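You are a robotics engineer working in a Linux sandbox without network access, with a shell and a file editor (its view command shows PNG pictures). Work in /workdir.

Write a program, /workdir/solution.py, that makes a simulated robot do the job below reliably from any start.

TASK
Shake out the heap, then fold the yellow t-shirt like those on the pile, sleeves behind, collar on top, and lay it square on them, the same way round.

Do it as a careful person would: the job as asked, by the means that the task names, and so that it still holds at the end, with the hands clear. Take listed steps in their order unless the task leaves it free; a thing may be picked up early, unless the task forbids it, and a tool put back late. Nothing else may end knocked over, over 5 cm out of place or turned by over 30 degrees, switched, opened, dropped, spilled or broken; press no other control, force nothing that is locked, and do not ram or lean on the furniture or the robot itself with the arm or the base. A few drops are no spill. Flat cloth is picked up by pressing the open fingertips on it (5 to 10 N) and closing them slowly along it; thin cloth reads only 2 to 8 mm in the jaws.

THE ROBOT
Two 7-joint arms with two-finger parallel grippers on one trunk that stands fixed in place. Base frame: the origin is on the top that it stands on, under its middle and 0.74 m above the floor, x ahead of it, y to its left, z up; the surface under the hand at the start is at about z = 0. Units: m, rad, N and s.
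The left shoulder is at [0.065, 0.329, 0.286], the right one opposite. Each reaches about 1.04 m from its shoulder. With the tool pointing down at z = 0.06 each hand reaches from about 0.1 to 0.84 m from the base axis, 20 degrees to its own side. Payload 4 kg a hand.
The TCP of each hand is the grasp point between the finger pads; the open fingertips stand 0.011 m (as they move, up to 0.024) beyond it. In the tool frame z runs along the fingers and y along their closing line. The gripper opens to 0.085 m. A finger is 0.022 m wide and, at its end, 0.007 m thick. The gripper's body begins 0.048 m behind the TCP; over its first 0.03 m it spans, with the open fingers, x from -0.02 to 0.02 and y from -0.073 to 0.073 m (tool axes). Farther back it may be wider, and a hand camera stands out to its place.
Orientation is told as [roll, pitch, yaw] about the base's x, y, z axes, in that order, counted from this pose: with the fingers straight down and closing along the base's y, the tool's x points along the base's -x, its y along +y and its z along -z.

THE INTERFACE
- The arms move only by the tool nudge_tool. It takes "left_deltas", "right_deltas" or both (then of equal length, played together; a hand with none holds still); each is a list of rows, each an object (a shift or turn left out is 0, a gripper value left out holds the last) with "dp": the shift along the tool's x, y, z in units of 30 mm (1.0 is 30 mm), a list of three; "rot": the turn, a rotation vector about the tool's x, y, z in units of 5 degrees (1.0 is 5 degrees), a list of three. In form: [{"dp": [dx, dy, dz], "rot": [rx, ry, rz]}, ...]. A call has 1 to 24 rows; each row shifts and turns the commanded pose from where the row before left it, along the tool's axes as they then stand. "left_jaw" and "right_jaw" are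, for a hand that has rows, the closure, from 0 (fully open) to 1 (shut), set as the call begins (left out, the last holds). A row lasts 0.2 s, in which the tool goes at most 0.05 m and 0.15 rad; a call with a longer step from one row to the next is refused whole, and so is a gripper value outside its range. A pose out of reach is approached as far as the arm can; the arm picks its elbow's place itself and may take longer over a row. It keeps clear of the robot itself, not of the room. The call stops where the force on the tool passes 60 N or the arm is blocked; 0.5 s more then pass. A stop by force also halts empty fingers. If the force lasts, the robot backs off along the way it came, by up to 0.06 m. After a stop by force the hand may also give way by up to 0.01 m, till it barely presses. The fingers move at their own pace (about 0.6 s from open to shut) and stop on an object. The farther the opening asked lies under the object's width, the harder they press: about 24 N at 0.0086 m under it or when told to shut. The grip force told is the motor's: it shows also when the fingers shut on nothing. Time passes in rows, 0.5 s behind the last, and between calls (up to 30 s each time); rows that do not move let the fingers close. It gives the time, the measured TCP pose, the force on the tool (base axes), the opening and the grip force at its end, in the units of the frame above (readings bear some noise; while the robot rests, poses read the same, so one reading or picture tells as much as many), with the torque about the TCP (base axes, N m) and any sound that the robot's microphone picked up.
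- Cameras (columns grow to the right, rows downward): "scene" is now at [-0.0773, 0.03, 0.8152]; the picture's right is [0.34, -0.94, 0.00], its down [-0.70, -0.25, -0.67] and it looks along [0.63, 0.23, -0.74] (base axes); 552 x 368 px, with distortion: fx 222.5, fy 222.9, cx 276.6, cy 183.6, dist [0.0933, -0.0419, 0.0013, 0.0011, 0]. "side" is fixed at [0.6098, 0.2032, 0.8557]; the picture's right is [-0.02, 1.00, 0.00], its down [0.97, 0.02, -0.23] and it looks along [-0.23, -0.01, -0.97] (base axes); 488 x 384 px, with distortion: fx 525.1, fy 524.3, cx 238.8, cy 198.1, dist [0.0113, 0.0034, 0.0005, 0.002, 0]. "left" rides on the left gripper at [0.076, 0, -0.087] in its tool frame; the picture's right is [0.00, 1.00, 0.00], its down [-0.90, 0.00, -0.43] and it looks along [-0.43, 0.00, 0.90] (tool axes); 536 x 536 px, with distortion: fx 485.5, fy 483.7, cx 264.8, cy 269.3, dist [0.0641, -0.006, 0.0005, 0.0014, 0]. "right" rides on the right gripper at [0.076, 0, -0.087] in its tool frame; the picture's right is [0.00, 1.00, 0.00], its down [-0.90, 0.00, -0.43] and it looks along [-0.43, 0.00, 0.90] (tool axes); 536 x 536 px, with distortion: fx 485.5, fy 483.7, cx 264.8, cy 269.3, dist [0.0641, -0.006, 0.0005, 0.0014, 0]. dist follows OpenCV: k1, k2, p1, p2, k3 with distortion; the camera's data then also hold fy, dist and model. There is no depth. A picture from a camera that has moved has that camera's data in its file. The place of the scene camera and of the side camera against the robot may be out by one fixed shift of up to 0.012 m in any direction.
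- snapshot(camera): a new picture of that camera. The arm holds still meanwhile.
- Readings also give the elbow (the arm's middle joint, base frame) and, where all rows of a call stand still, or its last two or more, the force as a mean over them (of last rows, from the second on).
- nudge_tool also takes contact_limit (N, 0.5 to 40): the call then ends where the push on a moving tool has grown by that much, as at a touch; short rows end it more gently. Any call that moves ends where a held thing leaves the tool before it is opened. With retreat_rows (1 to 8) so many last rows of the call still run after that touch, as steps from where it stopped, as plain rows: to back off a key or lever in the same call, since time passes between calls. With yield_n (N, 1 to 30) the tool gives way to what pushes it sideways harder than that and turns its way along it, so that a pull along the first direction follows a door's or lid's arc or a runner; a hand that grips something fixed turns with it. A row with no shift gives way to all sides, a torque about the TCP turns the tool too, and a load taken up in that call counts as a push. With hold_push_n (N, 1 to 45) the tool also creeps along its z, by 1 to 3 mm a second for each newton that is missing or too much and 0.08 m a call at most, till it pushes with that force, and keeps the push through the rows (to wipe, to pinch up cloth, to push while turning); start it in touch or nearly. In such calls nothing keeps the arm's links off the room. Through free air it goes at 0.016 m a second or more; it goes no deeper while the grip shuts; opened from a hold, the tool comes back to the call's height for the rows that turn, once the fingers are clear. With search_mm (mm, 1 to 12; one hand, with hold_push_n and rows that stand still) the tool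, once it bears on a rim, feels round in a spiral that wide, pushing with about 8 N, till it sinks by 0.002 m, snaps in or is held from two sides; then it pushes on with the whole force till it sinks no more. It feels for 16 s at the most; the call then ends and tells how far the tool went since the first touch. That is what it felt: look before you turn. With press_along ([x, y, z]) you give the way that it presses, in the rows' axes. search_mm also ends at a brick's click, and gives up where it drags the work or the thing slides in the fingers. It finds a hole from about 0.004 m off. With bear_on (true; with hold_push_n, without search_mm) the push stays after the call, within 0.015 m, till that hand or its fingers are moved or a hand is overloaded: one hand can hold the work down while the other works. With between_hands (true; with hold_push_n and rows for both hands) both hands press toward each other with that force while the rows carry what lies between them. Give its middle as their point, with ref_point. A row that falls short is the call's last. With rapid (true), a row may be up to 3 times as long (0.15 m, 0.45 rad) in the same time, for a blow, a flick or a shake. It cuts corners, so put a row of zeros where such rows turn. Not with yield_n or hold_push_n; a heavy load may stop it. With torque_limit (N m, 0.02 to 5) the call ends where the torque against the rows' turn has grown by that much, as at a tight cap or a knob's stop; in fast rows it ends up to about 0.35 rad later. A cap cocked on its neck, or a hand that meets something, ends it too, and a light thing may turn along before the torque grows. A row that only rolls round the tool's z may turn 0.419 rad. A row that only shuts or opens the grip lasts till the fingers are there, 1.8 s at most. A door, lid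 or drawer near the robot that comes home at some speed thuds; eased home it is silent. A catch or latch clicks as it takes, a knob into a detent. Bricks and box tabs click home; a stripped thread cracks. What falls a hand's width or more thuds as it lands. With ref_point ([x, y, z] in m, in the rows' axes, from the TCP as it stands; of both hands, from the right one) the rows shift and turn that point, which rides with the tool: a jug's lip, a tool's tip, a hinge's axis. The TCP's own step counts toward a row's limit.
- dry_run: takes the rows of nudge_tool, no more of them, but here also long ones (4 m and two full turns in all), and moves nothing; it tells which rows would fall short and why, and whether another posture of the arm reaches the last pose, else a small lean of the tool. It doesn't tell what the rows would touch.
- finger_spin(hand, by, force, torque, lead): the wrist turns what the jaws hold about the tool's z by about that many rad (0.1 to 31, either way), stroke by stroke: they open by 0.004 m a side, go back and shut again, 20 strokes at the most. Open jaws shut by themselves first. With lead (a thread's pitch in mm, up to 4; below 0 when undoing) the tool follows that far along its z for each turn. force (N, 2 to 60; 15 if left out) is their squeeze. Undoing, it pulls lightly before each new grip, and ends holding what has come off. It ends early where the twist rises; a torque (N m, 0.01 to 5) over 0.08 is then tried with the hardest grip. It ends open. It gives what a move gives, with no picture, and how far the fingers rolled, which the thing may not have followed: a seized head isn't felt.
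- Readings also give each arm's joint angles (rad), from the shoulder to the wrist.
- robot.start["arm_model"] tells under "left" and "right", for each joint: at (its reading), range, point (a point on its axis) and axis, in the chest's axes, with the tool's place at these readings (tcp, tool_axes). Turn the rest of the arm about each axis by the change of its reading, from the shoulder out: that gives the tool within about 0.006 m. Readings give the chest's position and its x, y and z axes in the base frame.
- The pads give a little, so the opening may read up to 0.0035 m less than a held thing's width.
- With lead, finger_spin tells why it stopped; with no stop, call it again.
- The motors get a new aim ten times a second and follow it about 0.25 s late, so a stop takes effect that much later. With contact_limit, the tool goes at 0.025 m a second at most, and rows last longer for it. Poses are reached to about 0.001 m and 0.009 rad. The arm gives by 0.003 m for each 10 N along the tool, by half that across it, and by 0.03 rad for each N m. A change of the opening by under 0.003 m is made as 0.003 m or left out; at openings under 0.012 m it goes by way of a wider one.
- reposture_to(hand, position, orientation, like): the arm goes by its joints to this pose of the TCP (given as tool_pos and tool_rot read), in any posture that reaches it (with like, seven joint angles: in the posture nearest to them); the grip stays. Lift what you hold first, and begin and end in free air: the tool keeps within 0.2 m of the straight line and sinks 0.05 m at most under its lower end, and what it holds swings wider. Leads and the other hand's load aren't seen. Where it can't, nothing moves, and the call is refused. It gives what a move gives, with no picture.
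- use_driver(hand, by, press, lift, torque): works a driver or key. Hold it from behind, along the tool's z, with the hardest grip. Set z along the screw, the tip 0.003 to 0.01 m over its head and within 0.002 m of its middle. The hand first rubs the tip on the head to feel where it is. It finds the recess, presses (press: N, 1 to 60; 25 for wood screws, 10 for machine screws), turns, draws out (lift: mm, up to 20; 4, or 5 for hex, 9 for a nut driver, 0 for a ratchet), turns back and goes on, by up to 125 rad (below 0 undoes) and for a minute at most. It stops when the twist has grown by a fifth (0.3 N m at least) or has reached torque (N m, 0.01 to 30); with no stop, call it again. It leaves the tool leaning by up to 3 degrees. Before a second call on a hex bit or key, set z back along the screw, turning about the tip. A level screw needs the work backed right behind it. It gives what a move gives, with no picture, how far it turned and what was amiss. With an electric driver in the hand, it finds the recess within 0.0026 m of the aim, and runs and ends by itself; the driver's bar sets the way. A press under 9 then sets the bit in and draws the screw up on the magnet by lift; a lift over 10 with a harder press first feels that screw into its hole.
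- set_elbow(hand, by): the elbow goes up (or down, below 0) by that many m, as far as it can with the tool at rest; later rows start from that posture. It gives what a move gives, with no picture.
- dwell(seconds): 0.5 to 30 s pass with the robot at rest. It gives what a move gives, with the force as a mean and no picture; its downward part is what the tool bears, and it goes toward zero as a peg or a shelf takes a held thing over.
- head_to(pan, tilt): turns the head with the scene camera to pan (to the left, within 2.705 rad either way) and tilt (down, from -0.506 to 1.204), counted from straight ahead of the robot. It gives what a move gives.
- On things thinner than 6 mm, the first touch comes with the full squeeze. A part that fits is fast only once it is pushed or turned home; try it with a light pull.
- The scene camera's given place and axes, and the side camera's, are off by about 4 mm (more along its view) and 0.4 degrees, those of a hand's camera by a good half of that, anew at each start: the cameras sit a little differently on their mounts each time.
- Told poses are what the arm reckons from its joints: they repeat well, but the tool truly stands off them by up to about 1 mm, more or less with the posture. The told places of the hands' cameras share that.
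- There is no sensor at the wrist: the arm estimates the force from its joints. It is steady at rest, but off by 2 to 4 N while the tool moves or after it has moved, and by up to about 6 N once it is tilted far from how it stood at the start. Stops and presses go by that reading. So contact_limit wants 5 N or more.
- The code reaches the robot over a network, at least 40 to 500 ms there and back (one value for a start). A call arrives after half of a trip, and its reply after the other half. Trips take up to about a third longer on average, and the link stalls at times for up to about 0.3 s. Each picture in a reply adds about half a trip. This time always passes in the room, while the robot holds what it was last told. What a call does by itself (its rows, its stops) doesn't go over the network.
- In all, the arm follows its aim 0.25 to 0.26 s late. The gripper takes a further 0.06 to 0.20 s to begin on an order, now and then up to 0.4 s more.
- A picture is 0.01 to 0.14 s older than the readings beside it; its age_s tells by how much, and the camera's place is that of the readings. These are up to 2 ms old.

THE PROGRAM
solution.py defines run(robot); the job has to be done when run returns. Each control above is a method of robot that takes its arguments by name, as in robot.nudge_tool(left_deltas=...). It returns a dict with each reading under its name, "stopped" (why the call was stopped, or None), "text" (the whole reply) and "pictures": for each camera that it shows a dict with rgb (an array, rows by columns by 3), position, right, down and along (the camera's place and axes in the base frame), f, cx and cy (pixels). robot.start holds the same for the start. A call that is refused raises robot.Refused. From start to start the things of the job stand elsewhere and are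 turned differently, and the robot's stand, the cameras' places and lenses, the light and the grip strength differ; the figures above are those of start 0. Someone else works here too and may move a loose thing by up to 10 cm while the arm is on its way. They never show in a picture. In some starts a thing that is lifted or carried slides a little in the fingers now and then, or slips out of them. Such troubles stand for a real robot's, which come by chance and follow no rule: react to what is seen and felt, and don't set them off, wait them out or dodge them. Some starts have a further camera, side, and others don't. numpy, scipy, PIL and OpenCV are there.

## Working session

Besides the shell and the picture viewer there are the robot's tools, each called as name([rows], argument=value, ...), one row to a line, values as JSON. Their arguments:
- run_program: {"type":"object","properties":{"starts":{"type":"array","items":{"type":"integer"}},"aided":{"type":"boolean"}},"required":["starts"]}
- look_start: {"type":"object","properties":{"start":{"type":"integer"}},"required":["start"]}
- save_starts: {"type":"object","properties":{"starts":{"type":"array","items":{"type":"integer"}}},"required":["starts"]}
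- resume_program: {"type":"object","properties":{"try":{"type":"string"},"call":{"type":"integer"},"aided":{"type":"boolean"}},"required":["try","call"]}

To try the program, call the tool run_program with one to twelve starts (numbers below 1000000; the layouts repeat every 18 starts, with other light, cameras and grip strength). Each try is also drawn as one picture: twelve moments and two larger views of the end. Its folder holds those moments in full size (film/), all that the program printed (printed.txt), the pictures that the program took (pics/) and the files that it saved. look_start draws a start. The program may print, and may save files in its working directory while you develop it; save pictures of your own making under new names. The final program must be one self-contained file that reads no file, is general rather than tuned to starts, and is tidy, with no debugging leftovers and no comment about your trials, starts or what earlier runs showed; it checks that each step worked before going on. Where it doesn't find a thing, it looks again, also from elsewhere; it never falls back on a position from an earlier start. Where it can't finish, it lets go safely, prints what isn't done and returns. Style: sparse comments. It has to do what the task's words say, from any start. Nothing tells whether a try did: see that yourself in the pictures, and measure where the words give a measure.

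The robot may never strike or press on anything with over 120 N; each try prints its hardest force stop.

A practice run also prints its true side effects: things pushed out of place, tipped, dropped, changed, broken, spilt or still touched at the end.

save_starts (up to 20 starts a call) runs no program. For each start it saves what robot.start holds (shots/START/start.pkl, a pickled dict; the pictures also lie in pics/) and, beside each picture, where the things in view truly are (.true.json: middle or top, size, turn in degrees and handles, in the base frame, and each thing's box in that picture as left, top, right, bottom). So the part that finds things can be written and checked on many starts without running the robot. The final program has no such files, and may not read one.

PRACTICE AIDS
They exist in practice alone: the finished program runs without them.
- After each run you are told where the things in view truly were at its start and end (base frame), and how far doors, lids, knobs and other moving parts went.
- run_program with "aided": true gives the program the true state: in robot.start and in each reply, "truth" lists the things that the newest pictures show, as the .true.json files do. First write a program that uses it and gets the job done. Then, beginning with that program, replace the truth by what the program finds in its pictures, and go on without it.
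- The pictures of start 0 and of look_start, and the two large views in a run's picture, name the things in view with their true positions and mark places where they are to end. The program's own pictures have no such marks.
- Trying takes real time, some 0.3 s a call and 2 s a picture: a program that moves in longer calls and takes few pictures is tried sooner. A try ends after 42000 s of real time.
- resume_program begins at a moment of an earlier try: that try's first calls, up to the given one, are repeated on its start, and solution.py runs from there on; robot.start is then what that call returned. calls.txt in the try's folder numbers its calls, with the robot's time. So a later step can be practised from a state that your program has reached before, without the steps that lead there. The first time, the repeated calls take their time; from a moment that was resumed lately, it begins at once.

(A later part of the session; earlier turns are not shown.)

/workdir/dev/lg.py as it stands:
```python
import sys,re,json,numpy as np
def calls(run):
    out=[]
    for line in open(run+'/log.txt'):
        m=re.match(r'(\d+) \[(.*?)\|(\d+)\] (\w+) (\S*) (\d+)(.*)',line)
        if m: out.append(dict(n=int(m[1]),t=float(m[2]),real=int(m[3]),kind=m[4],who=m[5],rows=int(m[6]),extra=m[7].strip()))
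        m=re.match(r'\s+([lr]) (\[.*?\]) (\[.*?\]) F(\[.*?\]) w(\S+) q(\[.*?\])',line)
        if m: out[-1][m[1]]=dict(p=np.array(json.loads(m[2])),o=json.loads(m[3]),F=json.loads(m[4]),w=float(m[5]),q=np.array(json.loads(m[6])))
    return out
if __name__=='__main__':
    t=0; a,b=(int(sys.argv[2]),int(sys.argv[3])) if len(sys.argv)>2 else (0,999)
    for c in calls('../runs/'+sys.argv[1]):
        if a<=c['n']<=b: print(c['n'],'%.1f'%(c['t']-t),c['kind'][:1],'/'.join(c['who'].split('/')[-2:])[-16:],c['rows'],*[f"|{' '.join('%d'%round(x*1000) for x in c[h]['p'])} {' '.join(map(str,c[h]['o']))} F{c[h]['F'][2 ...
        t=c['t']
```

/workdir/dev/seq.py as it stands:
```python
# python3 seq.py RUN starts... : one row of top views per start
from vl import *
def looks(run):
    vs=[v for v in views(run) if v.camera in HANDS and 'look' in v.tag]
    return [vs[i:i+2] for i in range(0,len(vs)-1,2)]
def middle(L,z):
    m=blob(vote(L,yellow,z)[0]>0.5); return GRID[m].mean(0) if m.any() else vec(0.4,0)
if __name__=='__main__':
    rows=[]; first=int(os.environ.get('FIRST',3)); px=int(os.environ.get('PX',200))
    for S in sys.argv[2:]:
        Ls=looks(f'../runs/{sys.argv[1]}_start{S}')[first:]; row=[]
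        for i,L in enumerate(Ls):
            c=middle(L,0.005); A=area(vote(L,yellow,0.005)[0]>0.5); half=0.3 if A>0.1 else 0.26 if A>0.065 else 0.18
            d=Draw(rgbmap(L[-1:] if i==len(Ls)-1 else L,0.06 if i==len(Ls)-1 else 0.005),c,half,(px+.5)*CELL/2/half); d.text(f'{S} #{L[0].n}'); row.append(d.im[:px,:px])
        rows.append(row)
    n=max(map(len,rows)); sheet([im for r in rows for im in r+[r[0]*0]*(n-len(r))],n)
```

```bash
cd /workdir/dev; cat src/2_see.py src/3_shape.py src/6_run.py src/8_log.py
```

```text
# Pictures are resampled onto a level plane, as maps whose rows run along x and whose columns run along y.

CELL = 0.002
CORNER = vec(-0.1, -0.7)
GRID = CORNER + CELL * np.stack(np.meshgrid(np.arange(560), np.arange(760), indexing='ij'), -1)


def project(picture, points):
    d = points - np.asarray(picture['position'])
    depth = d @ np.asarray(picture['along'])
    x, y = (d @ np.asarray(picture[k]) / np.maximum(depth, 1e-3) for k in ('right', 'down'))
    k1, k2, p1, p2, k3 = picture.get('dist', [0] * 5)
    r2 = np.minimum(x * x + y * y, 3.0)
    scale = 1 + r2 * (k1 + r2 * (k2 + r2 * k3))
    u = picture['f'] * (x * scale + 2 * p1 * x * y + p2 * (r2 + 2 * x * x)) + picture['cx']
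    v = picture.get('fy', picture['f']) * (y * scale + p1 * (r2 + 2 * y * y) + 2 * p2 * x * y) + picture['cy']
    return np.where((r2 < 2.6)[..., None], np.stack([u, v], -1), -100.0), depth


def disc(radius):
    n = 2 * int(round(radius / CELL)) + 1
    return cv2.getStructuringElement(cv2.MORPH_ELLIPSE, (n, n))


def grown(mask, radius):
    return cv2.distanceTransform((~mask).astype(np.uint8), cv2.DIST_L2, 5) * CELL <= radius


def opened(mask, radius):
    return cv2.morphologyEx(mask.astype(np.uint8), cv2.MORPH_OPEN, disc(radius)) > 0


def closed(mask, radius):
    return cv2.morphologyEx(mask.astype(np.uint8), cv2.MORPH_CLOSE, disc(radius)) > 0


def blob(mask):
    """The largest patch of the mask, with its holes filled."""
    contours, _ = cv2.findContours(mask.astype(np.uint8), cv2.RETR_EXTERNAL, cv2.CHAIN_APPROX_NONE)
    out = np.zeros(mask.shape, np.uint8)
    if contours:
        cv2.drawContours(out, [max(contours, key=cv2.contourArea)], 0, 1, -1)
    return out > 0


def outline(mask):
    contours, _ = cv2.findContours(mask.astype(np.uint8), cv2.RETR_EXTERNAL, cv2.CHAIN_APPROX_NONE)
    return CORNER + CELL * max(contours, key=cv2.contourArea)[:, 0, ::-1]


def polygon(points):
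    out = np.zeros(GRID.shape[:2], np.uint8)
    cv2.fillPoly(out, [np.int32(np.round((points - CORNER) / CELL))[:, ::-1].copy()], 1)
    return out > 0


def hull(mask):
    return polygon(cv2.convexHull(outline(mask).astype(np.float32))[:, 0])


def sample(chart, points):
    i, j = np.moveaxis(np.int32(np.round((points - CORNER) / CELL)), -1, 0)
    return chart[np.clip(i, 0, chart.shape[0] - 1), np.clip(j, 0, chart.shape[1] - 1)]


def area(mask):
    return mask.sum() * CELL ** 2


class View:
    """One picture, without the parts that the robot hides."""

    def __init__(self, camera, picture, readings):
        self.camera, self.picture, self.maps = camera, picture, {}
        rows, columns = picture['rgb'].shape[:2]
        self.clear = np.zeros((rows, columns), np.uint8)
        self.clear[2:-2, 2:-2] = 1
        if camera in HANDS:
            v, u = np.mgrid[:rows, :columns]
            between = 0.32 if readings.get(camera + '_grip_width', FULL) > 0.08 else -1
            self.clear[(v - picture['cy'] > 0.12 * picture['f']) & (np.abs(u - picture['cx']) > between * picture['f'])] = 0
        for h in HANDS:
            tcp, elbow = vec(*readings[h + '_tool_pos']), vec(*readings[h + '_elbow'])
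            R = Rotation.from_euler('xyz', readings[h + '_tool_rot']).as_matrix() @ DOWN
            wrist = tcp - HAND * R[:, 2]
            parts = [(SHOULDER[h] * vec(1, 1, 0), SHOULDER[h], 0.06), (SHOULDER[h], elbow, 0.07), (elbow, wrist, 0.06)]
            if h != camera:
                parts += [(wrist, tcp, 0.075), (tcp + R @ CAMERA, tcp + R @ CAMERA - 0.04 * R[:, 2], 0.06)]
            for a, b, radius in parts:
                for pixel, depth in zip(*project(picture, np.linspace(a, b, 16))):
                    if depth > 0.1 and pixel[0] != -100:
                        cv2.circle(self.clear, tuple(int(c) for c in pixel), int(picture['f'] * radius / depth), 0, -1)

    def on(self, z):
        """Hue, saturation and value on the plane at height z, and where they are seen."""
        if z not in self.maps:
            pixels = project(self.picture, np.dstack([GRID, np.full(GRID.shape[:2], z)]))[0].astype(np.float32)
            rgb = cv2.GaussianBlur(np.ascontiguousarray(self.picture['rgb']), (0, 0), 0.7)
            rgb = cv2.remap(rgb, pixels, None, cv2.INTER_LINEAR).astype(np.float32) / 255
            seen = cv2.remap(self.clear, pixels, None, cv2.INTER_NEAREST) > 0
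            self.maps = {z: (*cv2.split(cv2.cvtColor(rgb, cv2.COLOR_RGB2HSV)), seen)}
        return self.maps[z]


def green(hue, sat, val):
    return (hue > 72) & (hue < 178) & (sat > 0.06) & (val > 0.08)


def blue(hue, sat, val):
    return (hue > 190) & (hue < 232) & (sat > 0.25) & (val > 0.1)


def red(hue, sat, val):
    return ((hue < 17) | (hue > 345)) & (sat > 0.5) & (val > 0.35)


def yellow(hue, sat, val):
    """Cloth is told from wood and floor by comparison with the picture's strongest yellow."""
    sure = (hue > 34) & (hue < 60) & (sat > 0.56) & (val > 0.3)
    usual, full = (np.median(hue[sure]), np.percentile(sat[sure], 65)) if sure.sum() > 500 else (45, 0.78)
    return (hue > usual - 12) & (hue < usual + 16) & (sat > 0.76 * full) & (val > 0.1)


def vote(views, colour, z):
    """The share of the views that see the colour at each place, and where any sees; hand cameras come first."""
    count, total = np.zeros((2,) + GRID.shape[:2], np.float32)
    for view in views:
        *hsv, seen = view.on(z)
        weight = seen * (1.0 if view.camera in HANDS else 0.01)
        count += weight * colour(*hsv)
        total += weight
    return count / np.maximum(total, 1e-6), total > 0


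def find_table(views):
    """Where the table's top is."""
    bare = opened(vote(views, green, 0.0)[0] > 0.4, 0.008)
    if area(bare) < 0.1:
        raise Trouble('the table is not in sight')
    return hull(closed(bare, 0.02))


class Cloth:
    """The yellow shirt's shape as seen from above."""

    def __init__(self, views, within, z=0.003):
        share, seen = vote(views, yellow, z)
        mask = opened(cv2.GaussianBlur(share * within, (0, 0), 1.0) > 0.55, 0.002)
        if area(blob(mask)) < 0.012:
            raise Trouble('the yellow t-shirt is not in sight')
        motif = opened(vote(views, red, z)[0] > 0.4, 0.004) & hull(blob(mask))
        self.mask = blob(closed(mask | grown(motif, 0.008), 0.004) if motif.any() else mask)
        self.area = area(self.mask)
        self.motif = area(motif & self.mask)
        self.outline = outline(self.mask)
        self.middle = GRID[self.mask].mean(0)
        self.whole = area(grown(self.mask, 0.006) & ~seen) < 0.0004

    def covers(self, points):
        return sample(self.mask, points)

    def edge(self, start, way, length):
        """The last point of the cloth on a ray, or None."""
        points = start + np.arange(0, length, 0.001)[:, None] * way
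        inside = np.flatnonzero(self.covers(points))
        return points[inside[-1]] if len(inside) else None

    def tip(self, near, way, radius):
        """The point of the outline about a place that lies farthest along a way."""
        points = self.outline[norm(self.outline - near, axis=1) < radius]
        return points[np.argmax(points @ way)] if len(points) else near


def box(points, way):
    """Middle, length along the way and width of the points' bounding box."""
    along, across = points @ way, points @ perp(way)
    middle = (along.max() + along.min()) / 2 * way + (across.max() + across.min()) / 2 * perp(way)
    return middle, np.ptp(along), np.ptp(across)


def long_axis(points):
    angles = np.arange(0, math.pi, 0.005)
    a, b = np.ptp(points @ heading(angles).T, axis=0), np.ptp(points @ perp(heading(angles)).T, axis=0)
    return heading(angles[np.argmin(np.where(a >= b, a * b, np.inf))])


class Pile:
    """The top shirt of the pile: its height, middle, size and the way that its collar points."""

    def __init__(self, views, top=None):
        if top is None:
            heights = np.arange(0.02, 0.091, 0.01)
            blur = [self.blur(views, z) for z in heights]
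            i = int(np.clip(np.argmin(blur), 1, len(heights) - 2))
            bend = blur[i - 1] + blur[i + 1] - 2 * blur[i]
            top = heights[i] + 0.005 * np.clip((blur[i - 1] - blur[i + 1]) / max(bend, 1e-9), -1, 1) + 0.008
        self.top = top
        self.mask = blob(opened(vote(views, blue, top - 0.008)[0] > 0.4, 0.004))
        if not 0.02 < area(self.mask) < 0.08:
            raise Trouble('the pile is not in sight')
        points = outline(self.mask)
        way = long_axis(points)
        self.middle, self.length, self.width = box(points, way)
        ends = [self.notch(points, way * s) for s in (1, -1)]
        self.way = way if ends[0] > ends[1] else -way

    @staticmethod
    def blur(views, z):
        share = vote(views, blue, z)[0]
        return area((share > 0.2) & (share < 0.8) & grown(blob(share > 0.8), 0.03))

    def notch(self, points, way):
        """How far an end falls short of a straight edge; a collar has a dip and sloping shoulders."""
        along, across = (points - self.middle) @ way, (points - self.middle) @ perp(way)
        end = (along > 0.25 * self.length) & (np.abs(across) < 0.4 * self.width)
        return self.length / 2 - along[end].mean()

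    def corners(self, margin):
        a, b = self.way * (self.length / 2 + margin), perp(self.way) * (self.width / 2 + margin)
        return self.middle + np.array([a + b, a - b, -a - b, -a + b])


# The shirt's own frame: s runs from the hem to the collar, t across it.

LENGTH, HALF, SLEEVE = 0.436, 0.158, 0.21
FOLD = 0.094                      # half the packet's width
TOP_EDGE = ([0, 0.03, 0.054, 0.064, 0.137, SLEEVE], LENGTH - vec(0.015, 0.011, 0, 0.01, 0.042, 0.07))


def top_edge(t):
    return np.interp(np.abs(t), *TOP_EDGE)


class Frame:
    """Where the shirt lies: the middle of its hem, and the way from the collar to the hem."""

    def __init__(self, hem, way):
        self.hem, self.way, self.across = hem, way, perp(way)

    def at(self, s, t=0.0):
        return self.hem - np.multiply.outer(s, self.way) + np.multiply.outer(t, self.across)

    def local(self, points):
        return (self.hem - points) @ self.way, (points - self.hem) @ self.across

    def other_end(self):
        return Frame(self.at(LENGTH), -self.way)

    def fitted(self, cloth, folded=()):
        """The frame moved so that the shirt's edges fit the cloth."""
        inner = cv2.distanceTransform(cloth.mask.astype(np.uint8), cv2.DIST_L2, 5)
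        outer = cv2.distanceTransform((~cloth.mask).astype(np.uint8), cv2.DIST_L2, 5)
        distance = (outer - inner) * CELL
        edges = []
        for side in (1, -1):
            wide = FOLD - 0.015 if side in folded else 0.135
            t, s = np.arange(0.005, wide, 0.01), np.arange(0.03, 0.22, 0.01)
            edges += [np.c_[0 * t, side * t], np.c_[top_edge(t), side * t]]
            if side not in folded:
                edges.append(np.c_[s, side * (HALF + 0.03 * s)])
            elif len(folded) == 2:
                edges.append(np.c_[1.8 * s, side * FOLD + 0 * s])
        edges = np.concatenate(edges)

        def moved(x):
            way = heading(bearing(self.way) + x[2] / 0.2)
            return Frame(self.at(LENGTH / 2) + x[:2] + way * LENGTH / 2, way)

        def misfit(x):
            return map_coordinates(distance, ((moved(x).at(*edges.T) - CORNER) / CELL).T, order=1, mode='nearest')

        x = np.zeros(3)
        for scale in (0.015, 0.004):
            x = least_squares(lambda y: misfit(y - 1), x + 1, loss='soft_l1', f_scale=scale, diff_step=1e-3).x - 1
        return moved(x)

    def side(self, cloth, side, s):
        """How far the cloth reaches to one side at each s."""
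        points = [cloth.edge(self.at(a), side * self.across, 0.3) for a in np.atleast_1d(s)]
        return np.array([0.0 if p is None else side * self.local(p)[1] for p in points])

    def ends(self, cloth, t, start=-0.08):
        """The least and the greatest s of the cloth at each t."""
        s = np.arange(start, 0.55, 0.001)
        inside = [s[cloth.covers(self.at(s, a + 0 * s))] for a in np.atleast_1d(t)]
        return np.array([(a.min(), a.max()) if len(a) else (0.0, 0.0) for a in inside]).T


def corners(cloth):
    points = cv2.approxPolyDP(cloth.outline.astype(np.float32), 0.005, True)[:, 0].astype(float)
    ring = heading(np.arange(24) * math.pi / 12) * 0.025
    return points[cloth.covers(points[:, None] + ring).mean(1) < 0.45]


def find_hem(cloth, expected=None):
    """The nearly straight edge between two square corners that is most like the hem, and how like it is."""
    best, found, points = 0.0, None, corners(cloth)
    t, s = np.linspace(-1, 1, 21), np.linspace(0.02, 0.15, 8)
    for i, a in enumerate(points):
        for b in points[:i]:
            half = norm(a - b) / 2
            if not 0.85 < half / HALF < 1.08:
                continue
            way = perp(unit(a - b))
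            frame = Frame((a + b) / 2, way * np.sign(way @ (a - cloth.middle)))
            edge = max((cloth.covers(frame.at(0.016 - bow * (1 - t * t), t * (half - 0.02)))
                        & ~cloth.covers(frame.at(-0.014 - bow * (1 - t * t), t * half))).mean() - 3 * abs(bow)
                       for bow in (-0.012, 0, 0.012, 0.024))
            sides = [(cloth.covers(frame.at(s, k * (half - 0.015 - 0.1 * s)))
                      & ~cloth.covers(frame.at(s, k * (half + 0.015 + 0.15 * s)))).mean() for k in (1, -1)]
            score = edge * (0.5 + 0.25 * sum(sides)) - 0.5 * abs(half / HALF - 1)
            if expected is not None and expected.way @ frame.way > 0.9 and norm(expected.hem - frame.hem) < 0.1:
                score += 0.15
            if score > best:
                best, found = score, frame
    return found, best


def lies_flat(cloth, frame):
    """Whether the body lies spread out with both sleeves beside it."""
    t, s = np.linspace(-0.12, 0.12, 13), np.arange(0.03, 0.21, 0.02)
    low, high = frame.ends(cloth, t)
    sides = np.array([frame.side(cloth, k, s) for k in (1, -1)])
    sleeves = [frame.side(cloth, k, np.arange(0.27, 0.38, 0.02)).max() for k in (1, -1)]
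    return (np.abs(low).max() < 0.02 and np.abs(high - top_edge(t)).max() < 0.022
            and np.abs(sides - HALF - 0.03 * s).max() < 0.022 and min(sleeves) > 0.178)


def lies_folded(cloth, frame, folded):
    """Whether the shirt has its full length and straight folds on the folded sides; the hem's half may be narrower."""
    t, s = vec(-0.04, 0, 0.04), np.arange(0.04, 0.39, 0.02)
    low, high = frame.ends(cloth, t)
    wider = np.array([frame.side(cloth, k, s) for k in folded]) - FOLD
    return (np.abs(low).max() < 0.03 and np.abs(high - top_edge(t)).max() < 0.03
            and wider.max() < 0.027 and (wider > np.where(s < 0.2, -0.042, -0.03)).all())


class Packet:
    """The folded shirt: its middle, size and the way that its collar points, which is near the given one."""

    def __init__(self, cloth, way):
        ways = heading(bearing(way) + np.arange(-0.3, 0.3, 0.005))
        spans = [np.subtract(*np.percentile(cloth.outline @ w.T, [93, 7], axis=0)) for w in (ways, perp(ways))]
        self.way = ways[np.argmin(spans[0] + 2 * spans[1])]
        self.middle, self.length, self.width = box(cloth.outline, self.way)
        self.fill = cloth.area / (self.length * self.width)
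        self.frame = Frame(self.middle, self.way)
        self.face_up = cloth.motif > 0.0015

    def like(self, pile, slack):
        """Whether it is square, front up and of the pile's size, give or take slack."""
        return (self.face_up and self.fill > 0.8
                and max(abs(self.width - pile.width), abs(self.length - pile.length)) < slack)

    def beyond(self, pile):
        """How far each corner lies outside the pile's edges, along it and across it."""
        signs = np.array([(1, 1), (1, -1), (-1, -1), (-1, 1)])
        points = self.middle + (signs * (self.length, self.width) / 2) @ [self.way, perp(self.way)]
        return (points - pile.middle) @ np.array([pile.way, perp(pile.way)]).T * signs - vec(pile.length, pile.width) / 2


def run(robot):
    job = Job(robot)
    for tries_left in range(3, -1, -1):
        try:
            job.survey()
            job.spread()
            job.fold()
            job.stack()
            break
        except (Trouble, robot.Refused) as trouble:
            job.put_down()
            if not tries_left or job.arms.last['time'] > PATIENCE:
                print(f'The yellow t-shirt is not folded and laid on the pile: {trouble}.')
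                break
    with contextlib.suppress(Trouble, robot.Refused):
        job.arms.travel({h: parked(h) for h in HANDS})


# ---- dev only
import os, time
class Logged:
    def __init__(s, robot):
        s.r = robot; s.start = robot.start; s.Refused = robot.Refused; s.f = open('log.txt', 'w'); s.t0 = time.time(); s.n = 0; s.t = 0
    def note(s, *a):
        print('#', *a, file=s.f, flush=True)
    def __getattr__(s, name):
        def call(**kw):
            import traceback
            who = '/'.join(f.name for f in traceback.extract_stack()[:-1] if f.name not in ('run', 'call', 'move', '<module>', '<listcomp>', '<dictcomp>') and 'solution' in f.filename)
            s.n += 1
            try: l = getattr(s.r, name)(**kw)
            except s.Refused as e:
                print(s.n, name, 'REFUSED', e, file=s.f, flush=True); raise
            s.t = l.get('time', s.t)
            if name == 'snapshot':
                for t in l.get('truth') or []:
                    if 'yellow' in t['name']:
                        s.truth = t
                        if getattr(s, 'told', None) != t.get('own_corners'): print('   truth', t.get('centre'), t.get('own_corners'), t.get('neck'), t.get('lies_open'), t.get('top_z'), 'C', t.get('corners'), file=s.f, flush=True)
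                        s.told = t.get('own_corners')
                print(f"{s.n} snap {kw['camera']}", file=s.f, flush=True)
                return l
            known = ('time', 'left_', 'right_', 'chest', 'head pan', 'left joints allow', 'right joints allow', 'stops so far')
            extra = [x for x in l['text'].split('\n') if not x.startswith(known)]
            print(f"{s.n} [{s.t:.1f}|{time.time()-s.t0:.0f}] {name[:5]} {who} {len(kw.get('left_deltas') or kw.get('right_deltas') or [])}", *extra, file=s.f)
            for h in HANDS:
                if h + '_tool_pos' not in l: continue
                R = Rotation.from_euler('xyz', l[h + '_tool_rot']).as_matrix() @ DOWN
                q = to_pose(h, vec(*l[h + '_tool_pos']), R, l[h + '_joint angles'][6])
                print(f"      {h[0]} {l[h+'_tool_pos']} {np.degrees(q[3:]).round().astype(int).tolist()} F{l[h+'_force']} w{l[h+'_grip_width']} q{np.round(l[h+'_joint angles'],2).tolist()}", file=s.f, flush=True)
            return l
        return call
START = int(os.getcwd().split('start')[-1].split('_')[0]) if 'start' in os.getcwd() else 0
```

```bash
cd /workdir/dev; cat x3.py mk.sh all.sh t1.py; cat world.py; cat sq.py; ls ../runs | tail -30
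```

```text
def fr(f): return '%s %.1f'%(f.hem.round(3),math.degrees(bearing(f.way)))
Job0,run0=Job,run
if START%2: SIDE_RELEASE=(0.1,(0.028,0.004)); HEM_HEIGHT=0.010
if START//2%2: CROSS_HEIGHT=0.012
class Dev(Job0):
    def note(s,*a): s.robot.note(*a)
    def lay(s,grips,gap,hover,lay,frame,line):
        s.note('lay span %.2f to'%lay.span,fr(frame)); Job0.lay(s,grips,gap,hover,lay,frame,line)
    def see_cloth(s,*a,**k):
        Job0.see_cloth(s,*a,**k); C=s.cloth
        if not s.__dict__.get('flat'):
            hem,score=find_hem(C,s.frame); s.note('cloth area %.3f motif %.0f whole %s hem %.2f'%(C.area,C.motif*1e4,C.whole,score),*((fr(hem.fitted(C)),lies_flat(C,hem.fitted(C))) if hem else ()))
    def spread(s):
        s.flat=False; Job0.spread(s); s.flat=True
    def refit(s,folded):
        Job0.refit(s,folded); f=s.frame; S=np.arange(0.02,0.41,0.04)
        s.note('frame',fr(f),'sides',*[(f.side(s.cloth,k,S)*1000).round().astype(int) for k in (1,-1)],'ends',*(f.ends(s.cloth,np.linspace(-.066,.066,3))*1000).round().astype(int))
    def see_pile(s):
        Job0.see_pile(s); P=s.pile; s.note('pile',P.middle.round(4),'%.1f top %.3f size %.3f %.3f'%(math.degrees(bearing(P.way)),P.top,P.length,P.width))
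    def see_packet(s,*a):
        try: Job0.see_packet(s,*a)
        finally:
            P=s.packet
            if P: s.note('packet',P.middle.round(4),'%.1f size %.3f %.3f fill %.2f motif %.0f'%(math.degrees(bearing(P.way)),P.length,P.width,P.fill,s.cloth.motif*1e4),'beyond',(P.beyond(s.pile)*1000).round().astype(int).tolist() if norm(P.middle-s.pile.middle)<0.1 else '')
    def pinch(s,*a,**k):
        try: Job0.pinch(s,*a,**k)
        except Missed as e: s.note('missed',e); raise
    def misfit(s,*a):
        r=Job0.misfit(s,*a)
        if r>0.0003: s.note('misfit',a[0],'%.0f'%(r*1e4))
        return r
    def attempt(s,step,again):
        def logged(n):
            try: return step(n)
            except Missed as e: s.note('attempt missed',e); raise
        return Job0.attempt(s,logged,again)
    def put_down(s):
        import sys; s.note('TROUBLE',repr(sys.exc_info()[1])); s.view('scene'); Job0.put_down(s)
        if s.__dict__.get('again'): raise StopIteration
        s.again=True
    def fold(s):
        if s.__dict__.get('again'): s.note('FLAT AGAIN'); raise StopIteration
        Job0.fold(s)
    def stack(s):
        Job0.stack(s); s.note('DONE')
        if REDO: raise Trouble('forced')
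Job=Dev; REDO=True; PATIENCE=370
def run(robot):
    try: run0(Logged(robot))
    except StopIteration: pass
cat /workdir/dev/src/[1-8]*.py /workdir/dev/$1 > /workdir/solution.py
python3 t1.py 0 1 2 3 4 5 6 7 8 > /tmp/a.txt 2>&1 & python3 t1.py 9 10 11 12 13 14 15 16 17 > /tmp/b.txt 2>&1; wait; cat /tmp/a.txt /tmp/b.txt
import sys,os,time; sys.path.insert(0,'/workdir'); sys.path.insert(0,'/workdir/dev')
import importlib, fake, world
for S in map(int,sys.argv[1:]):
    d=f'/tmp/f_start{S}'; os.makedirs(d,exist_ok=True); os.chdir(d); t0=time.time()
    import solution as m; importlib.reload(m)
    W=world.World(S,m); world.hook(m,W); f=fake.Fake(S,m,W)
    m.run(f); print(S,'layout',S%18,'sim %.0f s, cpu %.0f s'%(f.t,time.time()-t0),'unwinds',os.popen('grep -c look/unwind log.txt; grep -c pinch/unwind log.txt; grep -c raise_elbows log.txt; grep -c -E "DONE|AGAIN" log.txt').read().split(),('\n'+os.popen('grep -E "WARN|REFUSED|TROUBLE|missed" log.txt | grep -v forced | cut -c1-150').read()).rstrip())
# scripted paper world: the outline follows what the job means to do
import numpy as np,cv2,math,pickle,lay,json
class World:
    def __init__(s,S,m):
        s.motif=False; s.m=m; T=lay.truth(S%18); s.T=T; st=pickle.load(open(f'/workdir/shots/{S%18}/start.pkl','rb'))
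        vs=[m.View(c,p,st) for c,p in st['pictures'].items()]; s.table=m.outline(m.find_table(vs))[::5]
        b=T['folded blue t-shirt']; s.pc=np.array(b['centre'][:2]); s.pu=m.heading(math.radians(b['yaw']+90))
        tw=T['purple towel']['centre'][:2] if 'purple towel' in T else {2:(0.82,-0.25),16:(0.598,0.273)}[S%18]
        s.towel=np.array(tw)+np.array([[1,1],[1,-1],[-1,-1],[-1,1]])*[0.1,0.115]
        y=T['yellow t-shirt']; c=np.array(y['own_corners'])[2:,:2]; a=m.unit(c[1]-c[0]); n=m.perp(a); mid=c.mean(0); n=n*np.sign(n@(np.array(y['neck'][:2])-mid))
        s.cloth=mid+np.array([(-.122,0),(-.07,.08),(.05,.09),(.122,0),(.06,-.08),(-.05,-.07)])@np.array([a,n]); s.z=0.002
    def shape(s,frame,left,right=None):
        right=right or left; s.cloth=frame.at(*np.array(left+[(a,-b) for a,b in right[::-1]]).T)
    def jaw(s,f,h,w): return max(w,0.008 if s.motif else 0.003)
    def step(s,f): pass
    def render(s,p):
        m=s.m; im=np.zeros_like(p['rgb']); im[:]=(90,55,35)
        def fill(P,z,col):
            P=np.concatenate([np.linspace(a,b,12) for a,b in zip(P,np.roll(P,-1,0))]); X=np.c_[P,0*P[:,0]+z]
            q=dict(p); d=X-q['position']; dep=np.maximum(d@q['along'],0.05); x=d@q['right']/dep; y=d@q['down']/dep
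            k=1+q['dist'][0]*np.minimum(x*x+y*y,1)+q['dist'][1]*np.minimum(x*x+y*y,1)**2
            cv2.fillPoly(im,[np.int32(np.c_[x*k*q['f']+q['cx'],y*k*q['fy']+q['cy']]*16)],col,shift=4)
        R=np.array([s.pu,m.perp(s.pu)]); sq=np.array([[1,1],[1,-1],[-1,-1],[-1,1]])
        fill(s.table,0,(130,190,150)); fill(s.towel,0.01,(110,50,120)); fill(s.pc+(sq*[.135,.11])@R,0.01,(220,190,140))
        fill(s.pc+np.array([(.1,.09),(.109,.05),(.095,0),(.109,-.05),(.1,-.09),(-.109,-.09),(-.109,.09)])@R,0.044,(70,120,180))
        fill(s.cloth,s.z,(220,175,40))
        if s.motif: fill(s.cloth.mean(0)+sq*0.03,s.z,(200,50,30))
        return im
FLAT=[(0,.158),(.26,.166),(.27,.205),(.366,.21),(.394,.137),(.426,.064),(.436,.054),(.421,0.001)]
STRIP=[(0,.094),(.412,.094),(.426,.064),(.436,.054),(.421,0.001)]
def hook(m,W):
    J=m.Dev if hasattr(m,'Dev') else m.Job; W.done=set()
    lay0,fold0,go0=J.lay,J.fold_over,J.let_go
    def lay_(s,grips,gap,hover,lay,frame,line):
        W.next=(lay,frame); lay0(s,grips,gap,hover,lay,frame,line)
    def fold_(s,ends,way,*a,**k):
        fold0(s,ends,way,*a,**k)
        if abs(way@W.f.way)>0.8: W.motif=True; W.shape(W.f,[(-.002,.001),(-.015,.054),(0,.094),(.205,.094)])
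        else:
            k=-np.sign(way@W.f.across); W.n=getattr(W,'n',0)+len(ends)
            if W.n%2==0: W.done.add(k); W.shape(W.f,*[STRIP if k in W.done else FLAT for k in (1,-1)])
    def go_(s,away,*a,**k):
        tips=[m.fingertips(s.arms.aim[h]) for h in s.yaws]; go0(s,away,*a,**k)
        if getattr(W,'next',None):
            lay,W.f=W.next; W.next=None; W.z=0.002; W.motif=False; W.done=set()
            W.shape(W.f,[(0,.158),(.2,.165),(.28,.21),(.32,.2)] if lay.hang<0.35 else FLAT if lay.span>0.2 else [(0,.15),(.3,.16),(.39,.13),(.42,.06)])
        elif tips[0][2]>0.045: W.shape(m.Frame(W.pc+W.pu*0.096,W.pu),[(-.002,.001),(-.015,.054),(0,.094),(.205,.094)]); W.z=0.055
    J.lay,J.fold_over,J.let_go=lay_,fold_,go_
# python3 sq.py RUN start:k,k,k ... : chosen looks (index among looks), one row per start
from seq import *
px=int(os.environ.get('PX',240)); rows=[]
for a in sys.argv[2:]:
    S,_,ks=a.partition(':'); Ls=looks(f'../runs/{sys.argv[1]}_start{S}')
    ks=[int(k) for k in (ks or os.environ.get('K','3,4,5,6,7,8')).split(',')]; row=[]
    for k in ks:
        if k>=len(Ls): continue
        L=Ls[k]; c=middle(L,0.005); A=area(vote(L,yellow,0.005)[0]>0.5); half=0.3 if A>0.1 else 0.26 if A>0.06 else 0.17
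        P=lay.truth(int(S)%18)['folded blue t-shirt']['centre'][:2]; on=norm(c-P)<0.07
        if on: c=np.array(P)
        d=Draw(rgbmap(L[-1:] if on else L,0.062 if on else 0.015 if A<0.06 else 0.005),c,half,(px+.5)*CELL/2/half); d.text(f'{S} k{k} #{L[0].n}'); row.append(d.im[:px,:px])
    rows.append(row)
if os.environ.get('COLS'): sheet(sum(rows,[]),int(os.environ['COLS']))
else: n=max(map(len,rows)); sheet([im for r in rows for im in r+[r[0]*0]*(n-len(r))],n)
009_start228
009_start230
009_start232
010_start216
010_start217
010_start218
011_start235
011_start236
011_start238
011_start241
011_start242
011_start243
011_start244
011_start245
011_start247
011_start249
011_start250
011_start251
012_start252
012_start253
012_start254
012_start255
012_start256
012_start258
012_start259
012_start260
012_start261
012_start262
012_start263
012_start266
```

```bash
cd /workdir/dev; PX=290 python3 sq.py 012 252:3,4,5,7,8 256:3,4,5 253:3,4,5,7,8 254:3,4,5,7,8 266:3,4,5,7,8; python3 t5.py 012
```

```text
252 +1 r s 20 t138> 53 off  68 lean in-28>-13 hemward 13> 16 z 13 w3.2>3.2 =>  97 102 | l s351 t162> 41 off  -1 lean in  4>-15 hemward -0> -7 z 21 w3.6>3.6 =>  92  90
252 -1 r s 21 t125> 70 off   1 lean in  5> -5 hemward -0> 10 z 12 w2.4>2.4 => 100 104 | l s347 t170> 33 off   1 lean in  4>-17 hemward  0>  1 z 21 w2.8>2.4 =>  95  93
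253 +1 r s 22 t141> 50 off -23 lean in -2> -0 hemward-16>-14 z 12 w2.6>2.6 => 100 100 | l s338 t167> 35 off   0 lean in  4> -6 hemward  1> -0 z 18 w3.5>3.5 =>  90  90
253 -1 r s 22 t134> 54 off   0 lean in  5> -5 hemward -0>  0 z 11 w2.9>2.9 =>  98  97 | l s339 t174> 24 off -24 lean in -4>  2 hemward-21>-19 z 22 w3.5>3.2 =>  87  84
254 +1 r s 26 t139> 50 off -45 lean in-12> -2 hemward-17>-14 z 11 w2.0>2.0 => 103 105 | l s347 t157> 46 off   1 lean in  4>-17 hemward  1>  1 z 18 w3.7>3.7 =>  90  86
254 -1 r s 23 t130> 52 off   0 lean in  5>-17 hemward -0> -1 z 14 w2.7>2.4 =>  96  98 | l s363 t139> 54 off   0 lean in  5>-17 hemward  1>  0 z 20 w4.1>4.1 =>  85  85
255 +1 r s 19 t141> 50 off  23 lean in -4>  3 hemward 21> 19 z 12 w2.6>2.6 =>  80  84 | l s344 t167> 35 off   0 lean in  4> -6 hemward -5> -5 z 20 w6.9>2.3 =>  94  91
255 -1 r s 20 t132> 62 off  -0 lean in  5> -5 hemward  0> -0 z 10 w2.6>2.6 =>  98  99 | l s330 t185> 16 off  23 lean in  3>  0 hemward  7> -4 z 20 w3.3>2.6 =>  94  91
256 +1 r s 17 t137> 54 off  46 lean in-13> -3 hemward 17> 15 z 16 w4.8>4.4 => 103 104 | l s337 t162> 38 off  -0 lean in  5>-17 hemward  0> -0 z 21 w4.0>3.6 =>  85  81
258 +1 r s 17 t143> 48 off  23 lean in -5> -9 hemward 21> 19 z 13 w3.2>2.9 =>  94  99 | l s328 t169> 35 off   0 lean in  4>-17 hemward -0>  0 z 21 w3.2>2.9 =>  88  87
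258 -1 r s 21 t132> 52 off   1 lean in  5>-17 hemward -0>  0 z 12 w2.9>2.9 =>  93  94 | l s342 t174> 24 off  -0 lean in  4>-17 hemward  0>  0 z 20 w3.2>2.9 =>  88  87
259 +1 r s 21 t140> 51 off  23 lean in -1> -2 hemward 11>  9 z  9 w2.7>2.7 =>  92  97 | l s360 t154> 46 off  -1 lean in  4> -5 hemward -6> -5 z 21 w3.6>3.6 =>  87  86
259 -1 r s 21 t132> 58 off   0 lean in  5> -5 hemward  0> -0 z 10 w4.4>3.6 => 100  98 | l s338 t190>  7 off  11 lean in  4> -5 hemward  2> -0 z 17 w2.4>2.4 =>  94  92
260 +1 r s 23 t137> 56 off  -0 lean in  4>-17 hemward -0>  0 z 12 w3.6>3.6 =>  93  95 | l s345 t164> 39 off  11 lean in  5> -7 hemward  2>-10 z 21 w3.6>3.2 =>  85  85
260 -1 r s 22 t134> 48 off  -0 lean in  4>-18 hemward  0> -0 z 15 w2.1>2.1 =>  96  96 | l s339 t185>  7 off -12 lean in -0>-12 hemward-26>-26 z 26 w2.1>2.1 =>  88  86
261 +1 r s 17 t134> 55 off  22 lean in -0> -2 hemward 12>  9 z 10 w4.3>4.1 =>  95  95 | l s333 t164> 38 off  -1 lean in  4> -6 hemward  0> -0 z 19 w4.1>4.1 =>  83  80
261 -1 r s 20 t128> 60 off  -0 lean in  5> -6 hemward  0>  0 z 10 w4.1>4.1 =>  92  97 | l s338 t177> 19 off  -1 lean in  5> -6 hemward  0>  0 z 19 w2.9>2.9 =>  90  87
262 +1 r s 17 t139> 51 off  23 lean in -5>-10 hemward 21> 19 z 14 w2.3>2.1 =>  98 101 | l s331 t173> 29 off   0 lean in  5>-17 hemward  1> -0 z 21 w3.2>3.2 =>  92  91
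262 -1 r s 20 t131> 58 off   0 lean in  4>-17 hemward  0>  1 z 14 w2.3>2.3 =>  96  99 | l s342 t172> 28 off   0 lean in  4>-17 hemward  0> -0 z 20 w3.2>3.2 =>  92  89
263 +1 r s 16 t137> 51 off  23 lean in -2>  0 hemward 16> 15 z 10 w3.2>2.9 =>  82  87 | l s335 t175> 27 off   0 lean in  5> -5 hemward  1>  0 z 19 w2.9>2.9 =>  85  81
263 -1 r s 22 t131> 52 off  -0 lean in  5> -5 hemward  0> -0 z  9 w2.4>2.4 =>  98  98 | l s341 t179> 18 off  -0 lean in  4> -5 hemward  1> -0 z 19 w2.9>2.4 =>  87  86
266 +1 r s 21 t137> 55 off  46 lean in-20> -8 hemward 23> 16 z 14 w3.2>3.2 =>  87  94 | l s342 t179> 24 off   0 lean in  4> -5 hemward  0>-17 z 22 w3.2>2.8 =>  89  86
266 -1 r s 19 t132> 55 off  -0 lean in  5> -8 hemward -0>  4 z 12 w2.3>2.3 => 105 102 | l s330 t197>  4 off  35 lean in  3>-20 hemward  2> -6 z 24 w2.3>2.3 =>  92  89
```

View /workdir/dev/v/a.png

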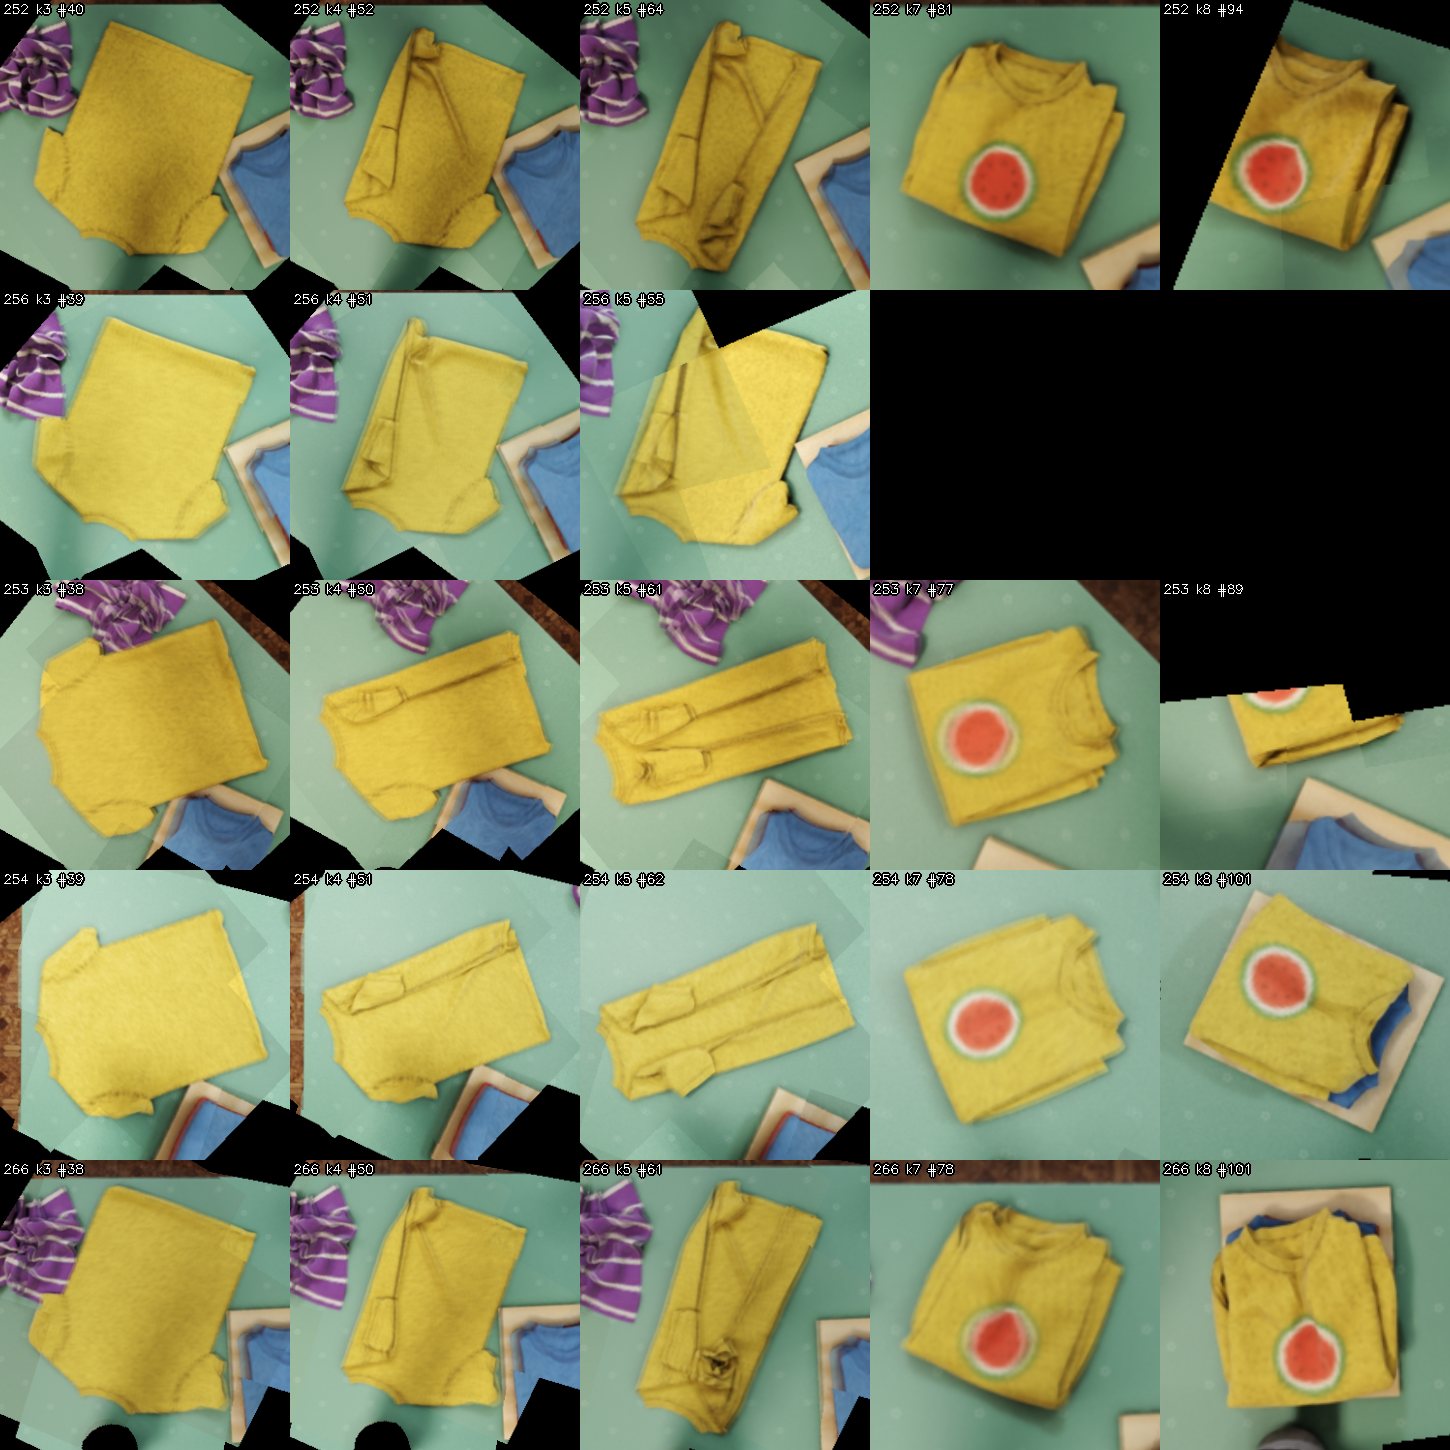

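```bash
cd /workdir/dev; cat p4.py; cat lib.py | head -80; python3 p4.py 012_start252 012_start256 012_start266 012_start253 012_start255 012_start260
```

```text
# survey map with the planned place, from real runs
from seq import *
ims=[]
for a in sys.argv[1:]:
    run='../runs/'+a; vs=views(run)[:3]; room=Room(vs); cloth=Cloth(vs,grown(room.top,0.03)); room.update(vs,cloth)
    f=room.place(FROM_HEM); d=Draw(rgbmap(vs),(0.4,0.05),0.72,0.5); d.line(f.at(*FROM_HEM.outline.T),(0,0,255)); d.line(outline(room.top),(255,255,255))
    for h in HANDS: d.line(SHOULDER[h][:2]+0.72*heading(np.linspace(-1.6,1.6,30)),(255,0,0),False); d.line(SHOULDER[h][:2]+0.27*heading(np.linspace(-1.6,1.6,30)),(255,0,0),False)
    d.text('%s L%d cost %.1f'%(a[-3:],int(a.split('start')[1])%18,room.cost(f,FROM_HEM))); ims.append(d.im[60:300])
sheet(ims,4)
import math, time, os, itertools
import cv2
import numpy as np
from scipy.spatial.transform import Rotation as Rot

HANDS = ('left', 'right')
SIDE = {'left': 1.0, 'right': -1.0}
DOWN = np.diag([-1.0, 1.0, -1.0])
UP = np.array([0.0, 0.0, 1.0])
UPPER, FORE, HAND = 0.421, 0.314, 0.309
TIP = 0.0237
SHOULDER = {h: np.array([0.06, 0.33 * SIDE[h], 0.286]) for h in HANDS}
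rad = math.radians
norm = np.linalg.norm
def V(*a): return np.array(a, float)
def unit(v): return np.asarray(v, float) / max(norm(v), 1e-9)
def heading(a): return V(math.cos(a), math.sin(a))
def bearing(v): return math.atan2(v[1], v[0])
def perp(v): return V(-v[1], v[0])
def wrap(a): return (a + math.pi) % (2 * math.pi) - math.pi
def rotvec(R): return Rot.from_matrix(R).as_rotvec()
def rotmat(v): return Rot.from_rotvec(v.reshape(-1, 3)).as_matrix().reshape(v.shape + (3,))

def pose(xy, z, yaw, lean=(0.0, 0.0)):
    """A hand pose is [x, y, z, yaw, lean x, lean y]; the lean is the way the fingers point, in rad off the vertical."""
    return V(xy[0], xy[1], z, yaw, lean[0], lean[1])

def raised(q, dz):
    return q + V(0, 0, dz, 0, 0, 0)

def axes(q):
    zero = np.zeros_like(q[..., 3])
    c, s = np.cos(q[..., 3]), np.sin(q[..., 3])
    flat = np.stack([-c, -s, zero, -s, c, zero, zero, zero, zero - 1], -1).reshape(q.shape[:-1] + (3, 3))
    return rotmat(np.stack([q[..., 5], -q[..., 4], zero], -1)) @ flat

def posture(h, q, R=None):
    """Elbow, wrist, shoulder-to-wrist distance and wrist bend with the elbow up."""
    z = (axes(q) if R is None else R)[..., 2]
    wrist = q[..., :3] - HAND * z
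    span = norm(wrist - SHOULDER[h], axis=-1, keepdims=True)
    e = (wrist - SHOULDER[h]) / span
    c = np.minimum(span, UPPER + FORE - 1e-3)
    a = np.clip((UPPER ** 2 - FORE ** 2 + c * c) / (2 * c), -UPPER, UPPER)
    up = UP - e * e[..., 2:]
    elbow = SHOULDER[h] + a * e + np.sqrt(UPPER ** 2 - a * a) * up / (norm(up, axis=-1, keepdims=True) + 1e-9)
    fore = (wrist - elbow) / norm(wrist - elbow, axis=-1, keepdims=True)
    return elbow, wrist, span[..., 0], np.arccos(np.clip((fore * z).sum(-1), -1, 1))

def roll_joint(h, q):
    return math.pi - SIDE[h] * (q[..., 3] - np.arctan2(q[..., 1] - SHOULDER[h][1], np.maximum(q[..., 0] - SHOULDER[h][0], 0.02)))

HAND_BALLS = np.array([[0, 0, 0.0, .022], [0, .035, -.05, .03], [0, -.035, -.05, .03], [.072, .03, -.105, .028],
                       [.072, -.03, -.105, .028], [0, 0, -.1, .048], [0, 0, -.16, .048], [0, 0, -.23, .05]])
BALL_RADII = np.r_[HAND_BALLS[:, 3], np.full(7, 0.055)]

def balls(h, q):
    R = axes(q)
    elbow, wrist, _, _ = posture(h, q, R)
    hand = q[..., None, :3] + HAND_BALLS[:, :3] @ np.swapaxes(R, -1, -2)
    links = [wrist + (elbow - wrist) * t for t in (0, .25, .5, .75, 1)] + [elbow + (SHOULDER[h] - elbow) * t for t in (.25, .5)]
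    return np.concatenate([hand, np.stack(links, -2)], -2)

def clearance(ql, qr):
    a, b = balls('left', ql), balls('right', qr)
    gaps = norm(a[..., :, None, :] - b[..., None, :, :], axis=-1) - BALL_RADII[:, None] - BALL_RADII
    return gaps.min((-1, -2))

def strain(h, q, R=None):
    _, _, span, bend = posture(h, q, R)
    over = lambda v: np.maximum(v, 0)
    return (over(span - 0.70) / 0.02) ** 2 + (over(0.275 - span) / 0.015) ** 2 + (over(bend - 1.65) / 0.2) ** 2 \
        + (over(np.abs(roll_joint(h, q)) - 2.4) / 0.45) ** 2

def options(h, xy, z, yaws, leans, gap=0.0):
    """Poses with the fingertips over xy and their lowest corner at z, and how hard each is to reach."""
    q = np.zeros((len(leans), 6))
    q[:, :2], q[:, 2], q[:, 3], q[:, 4:] = xy, z, yaws, leans
    R = axes(q)
    q[:, :3] -= TIP * R[:, :, 2]
```

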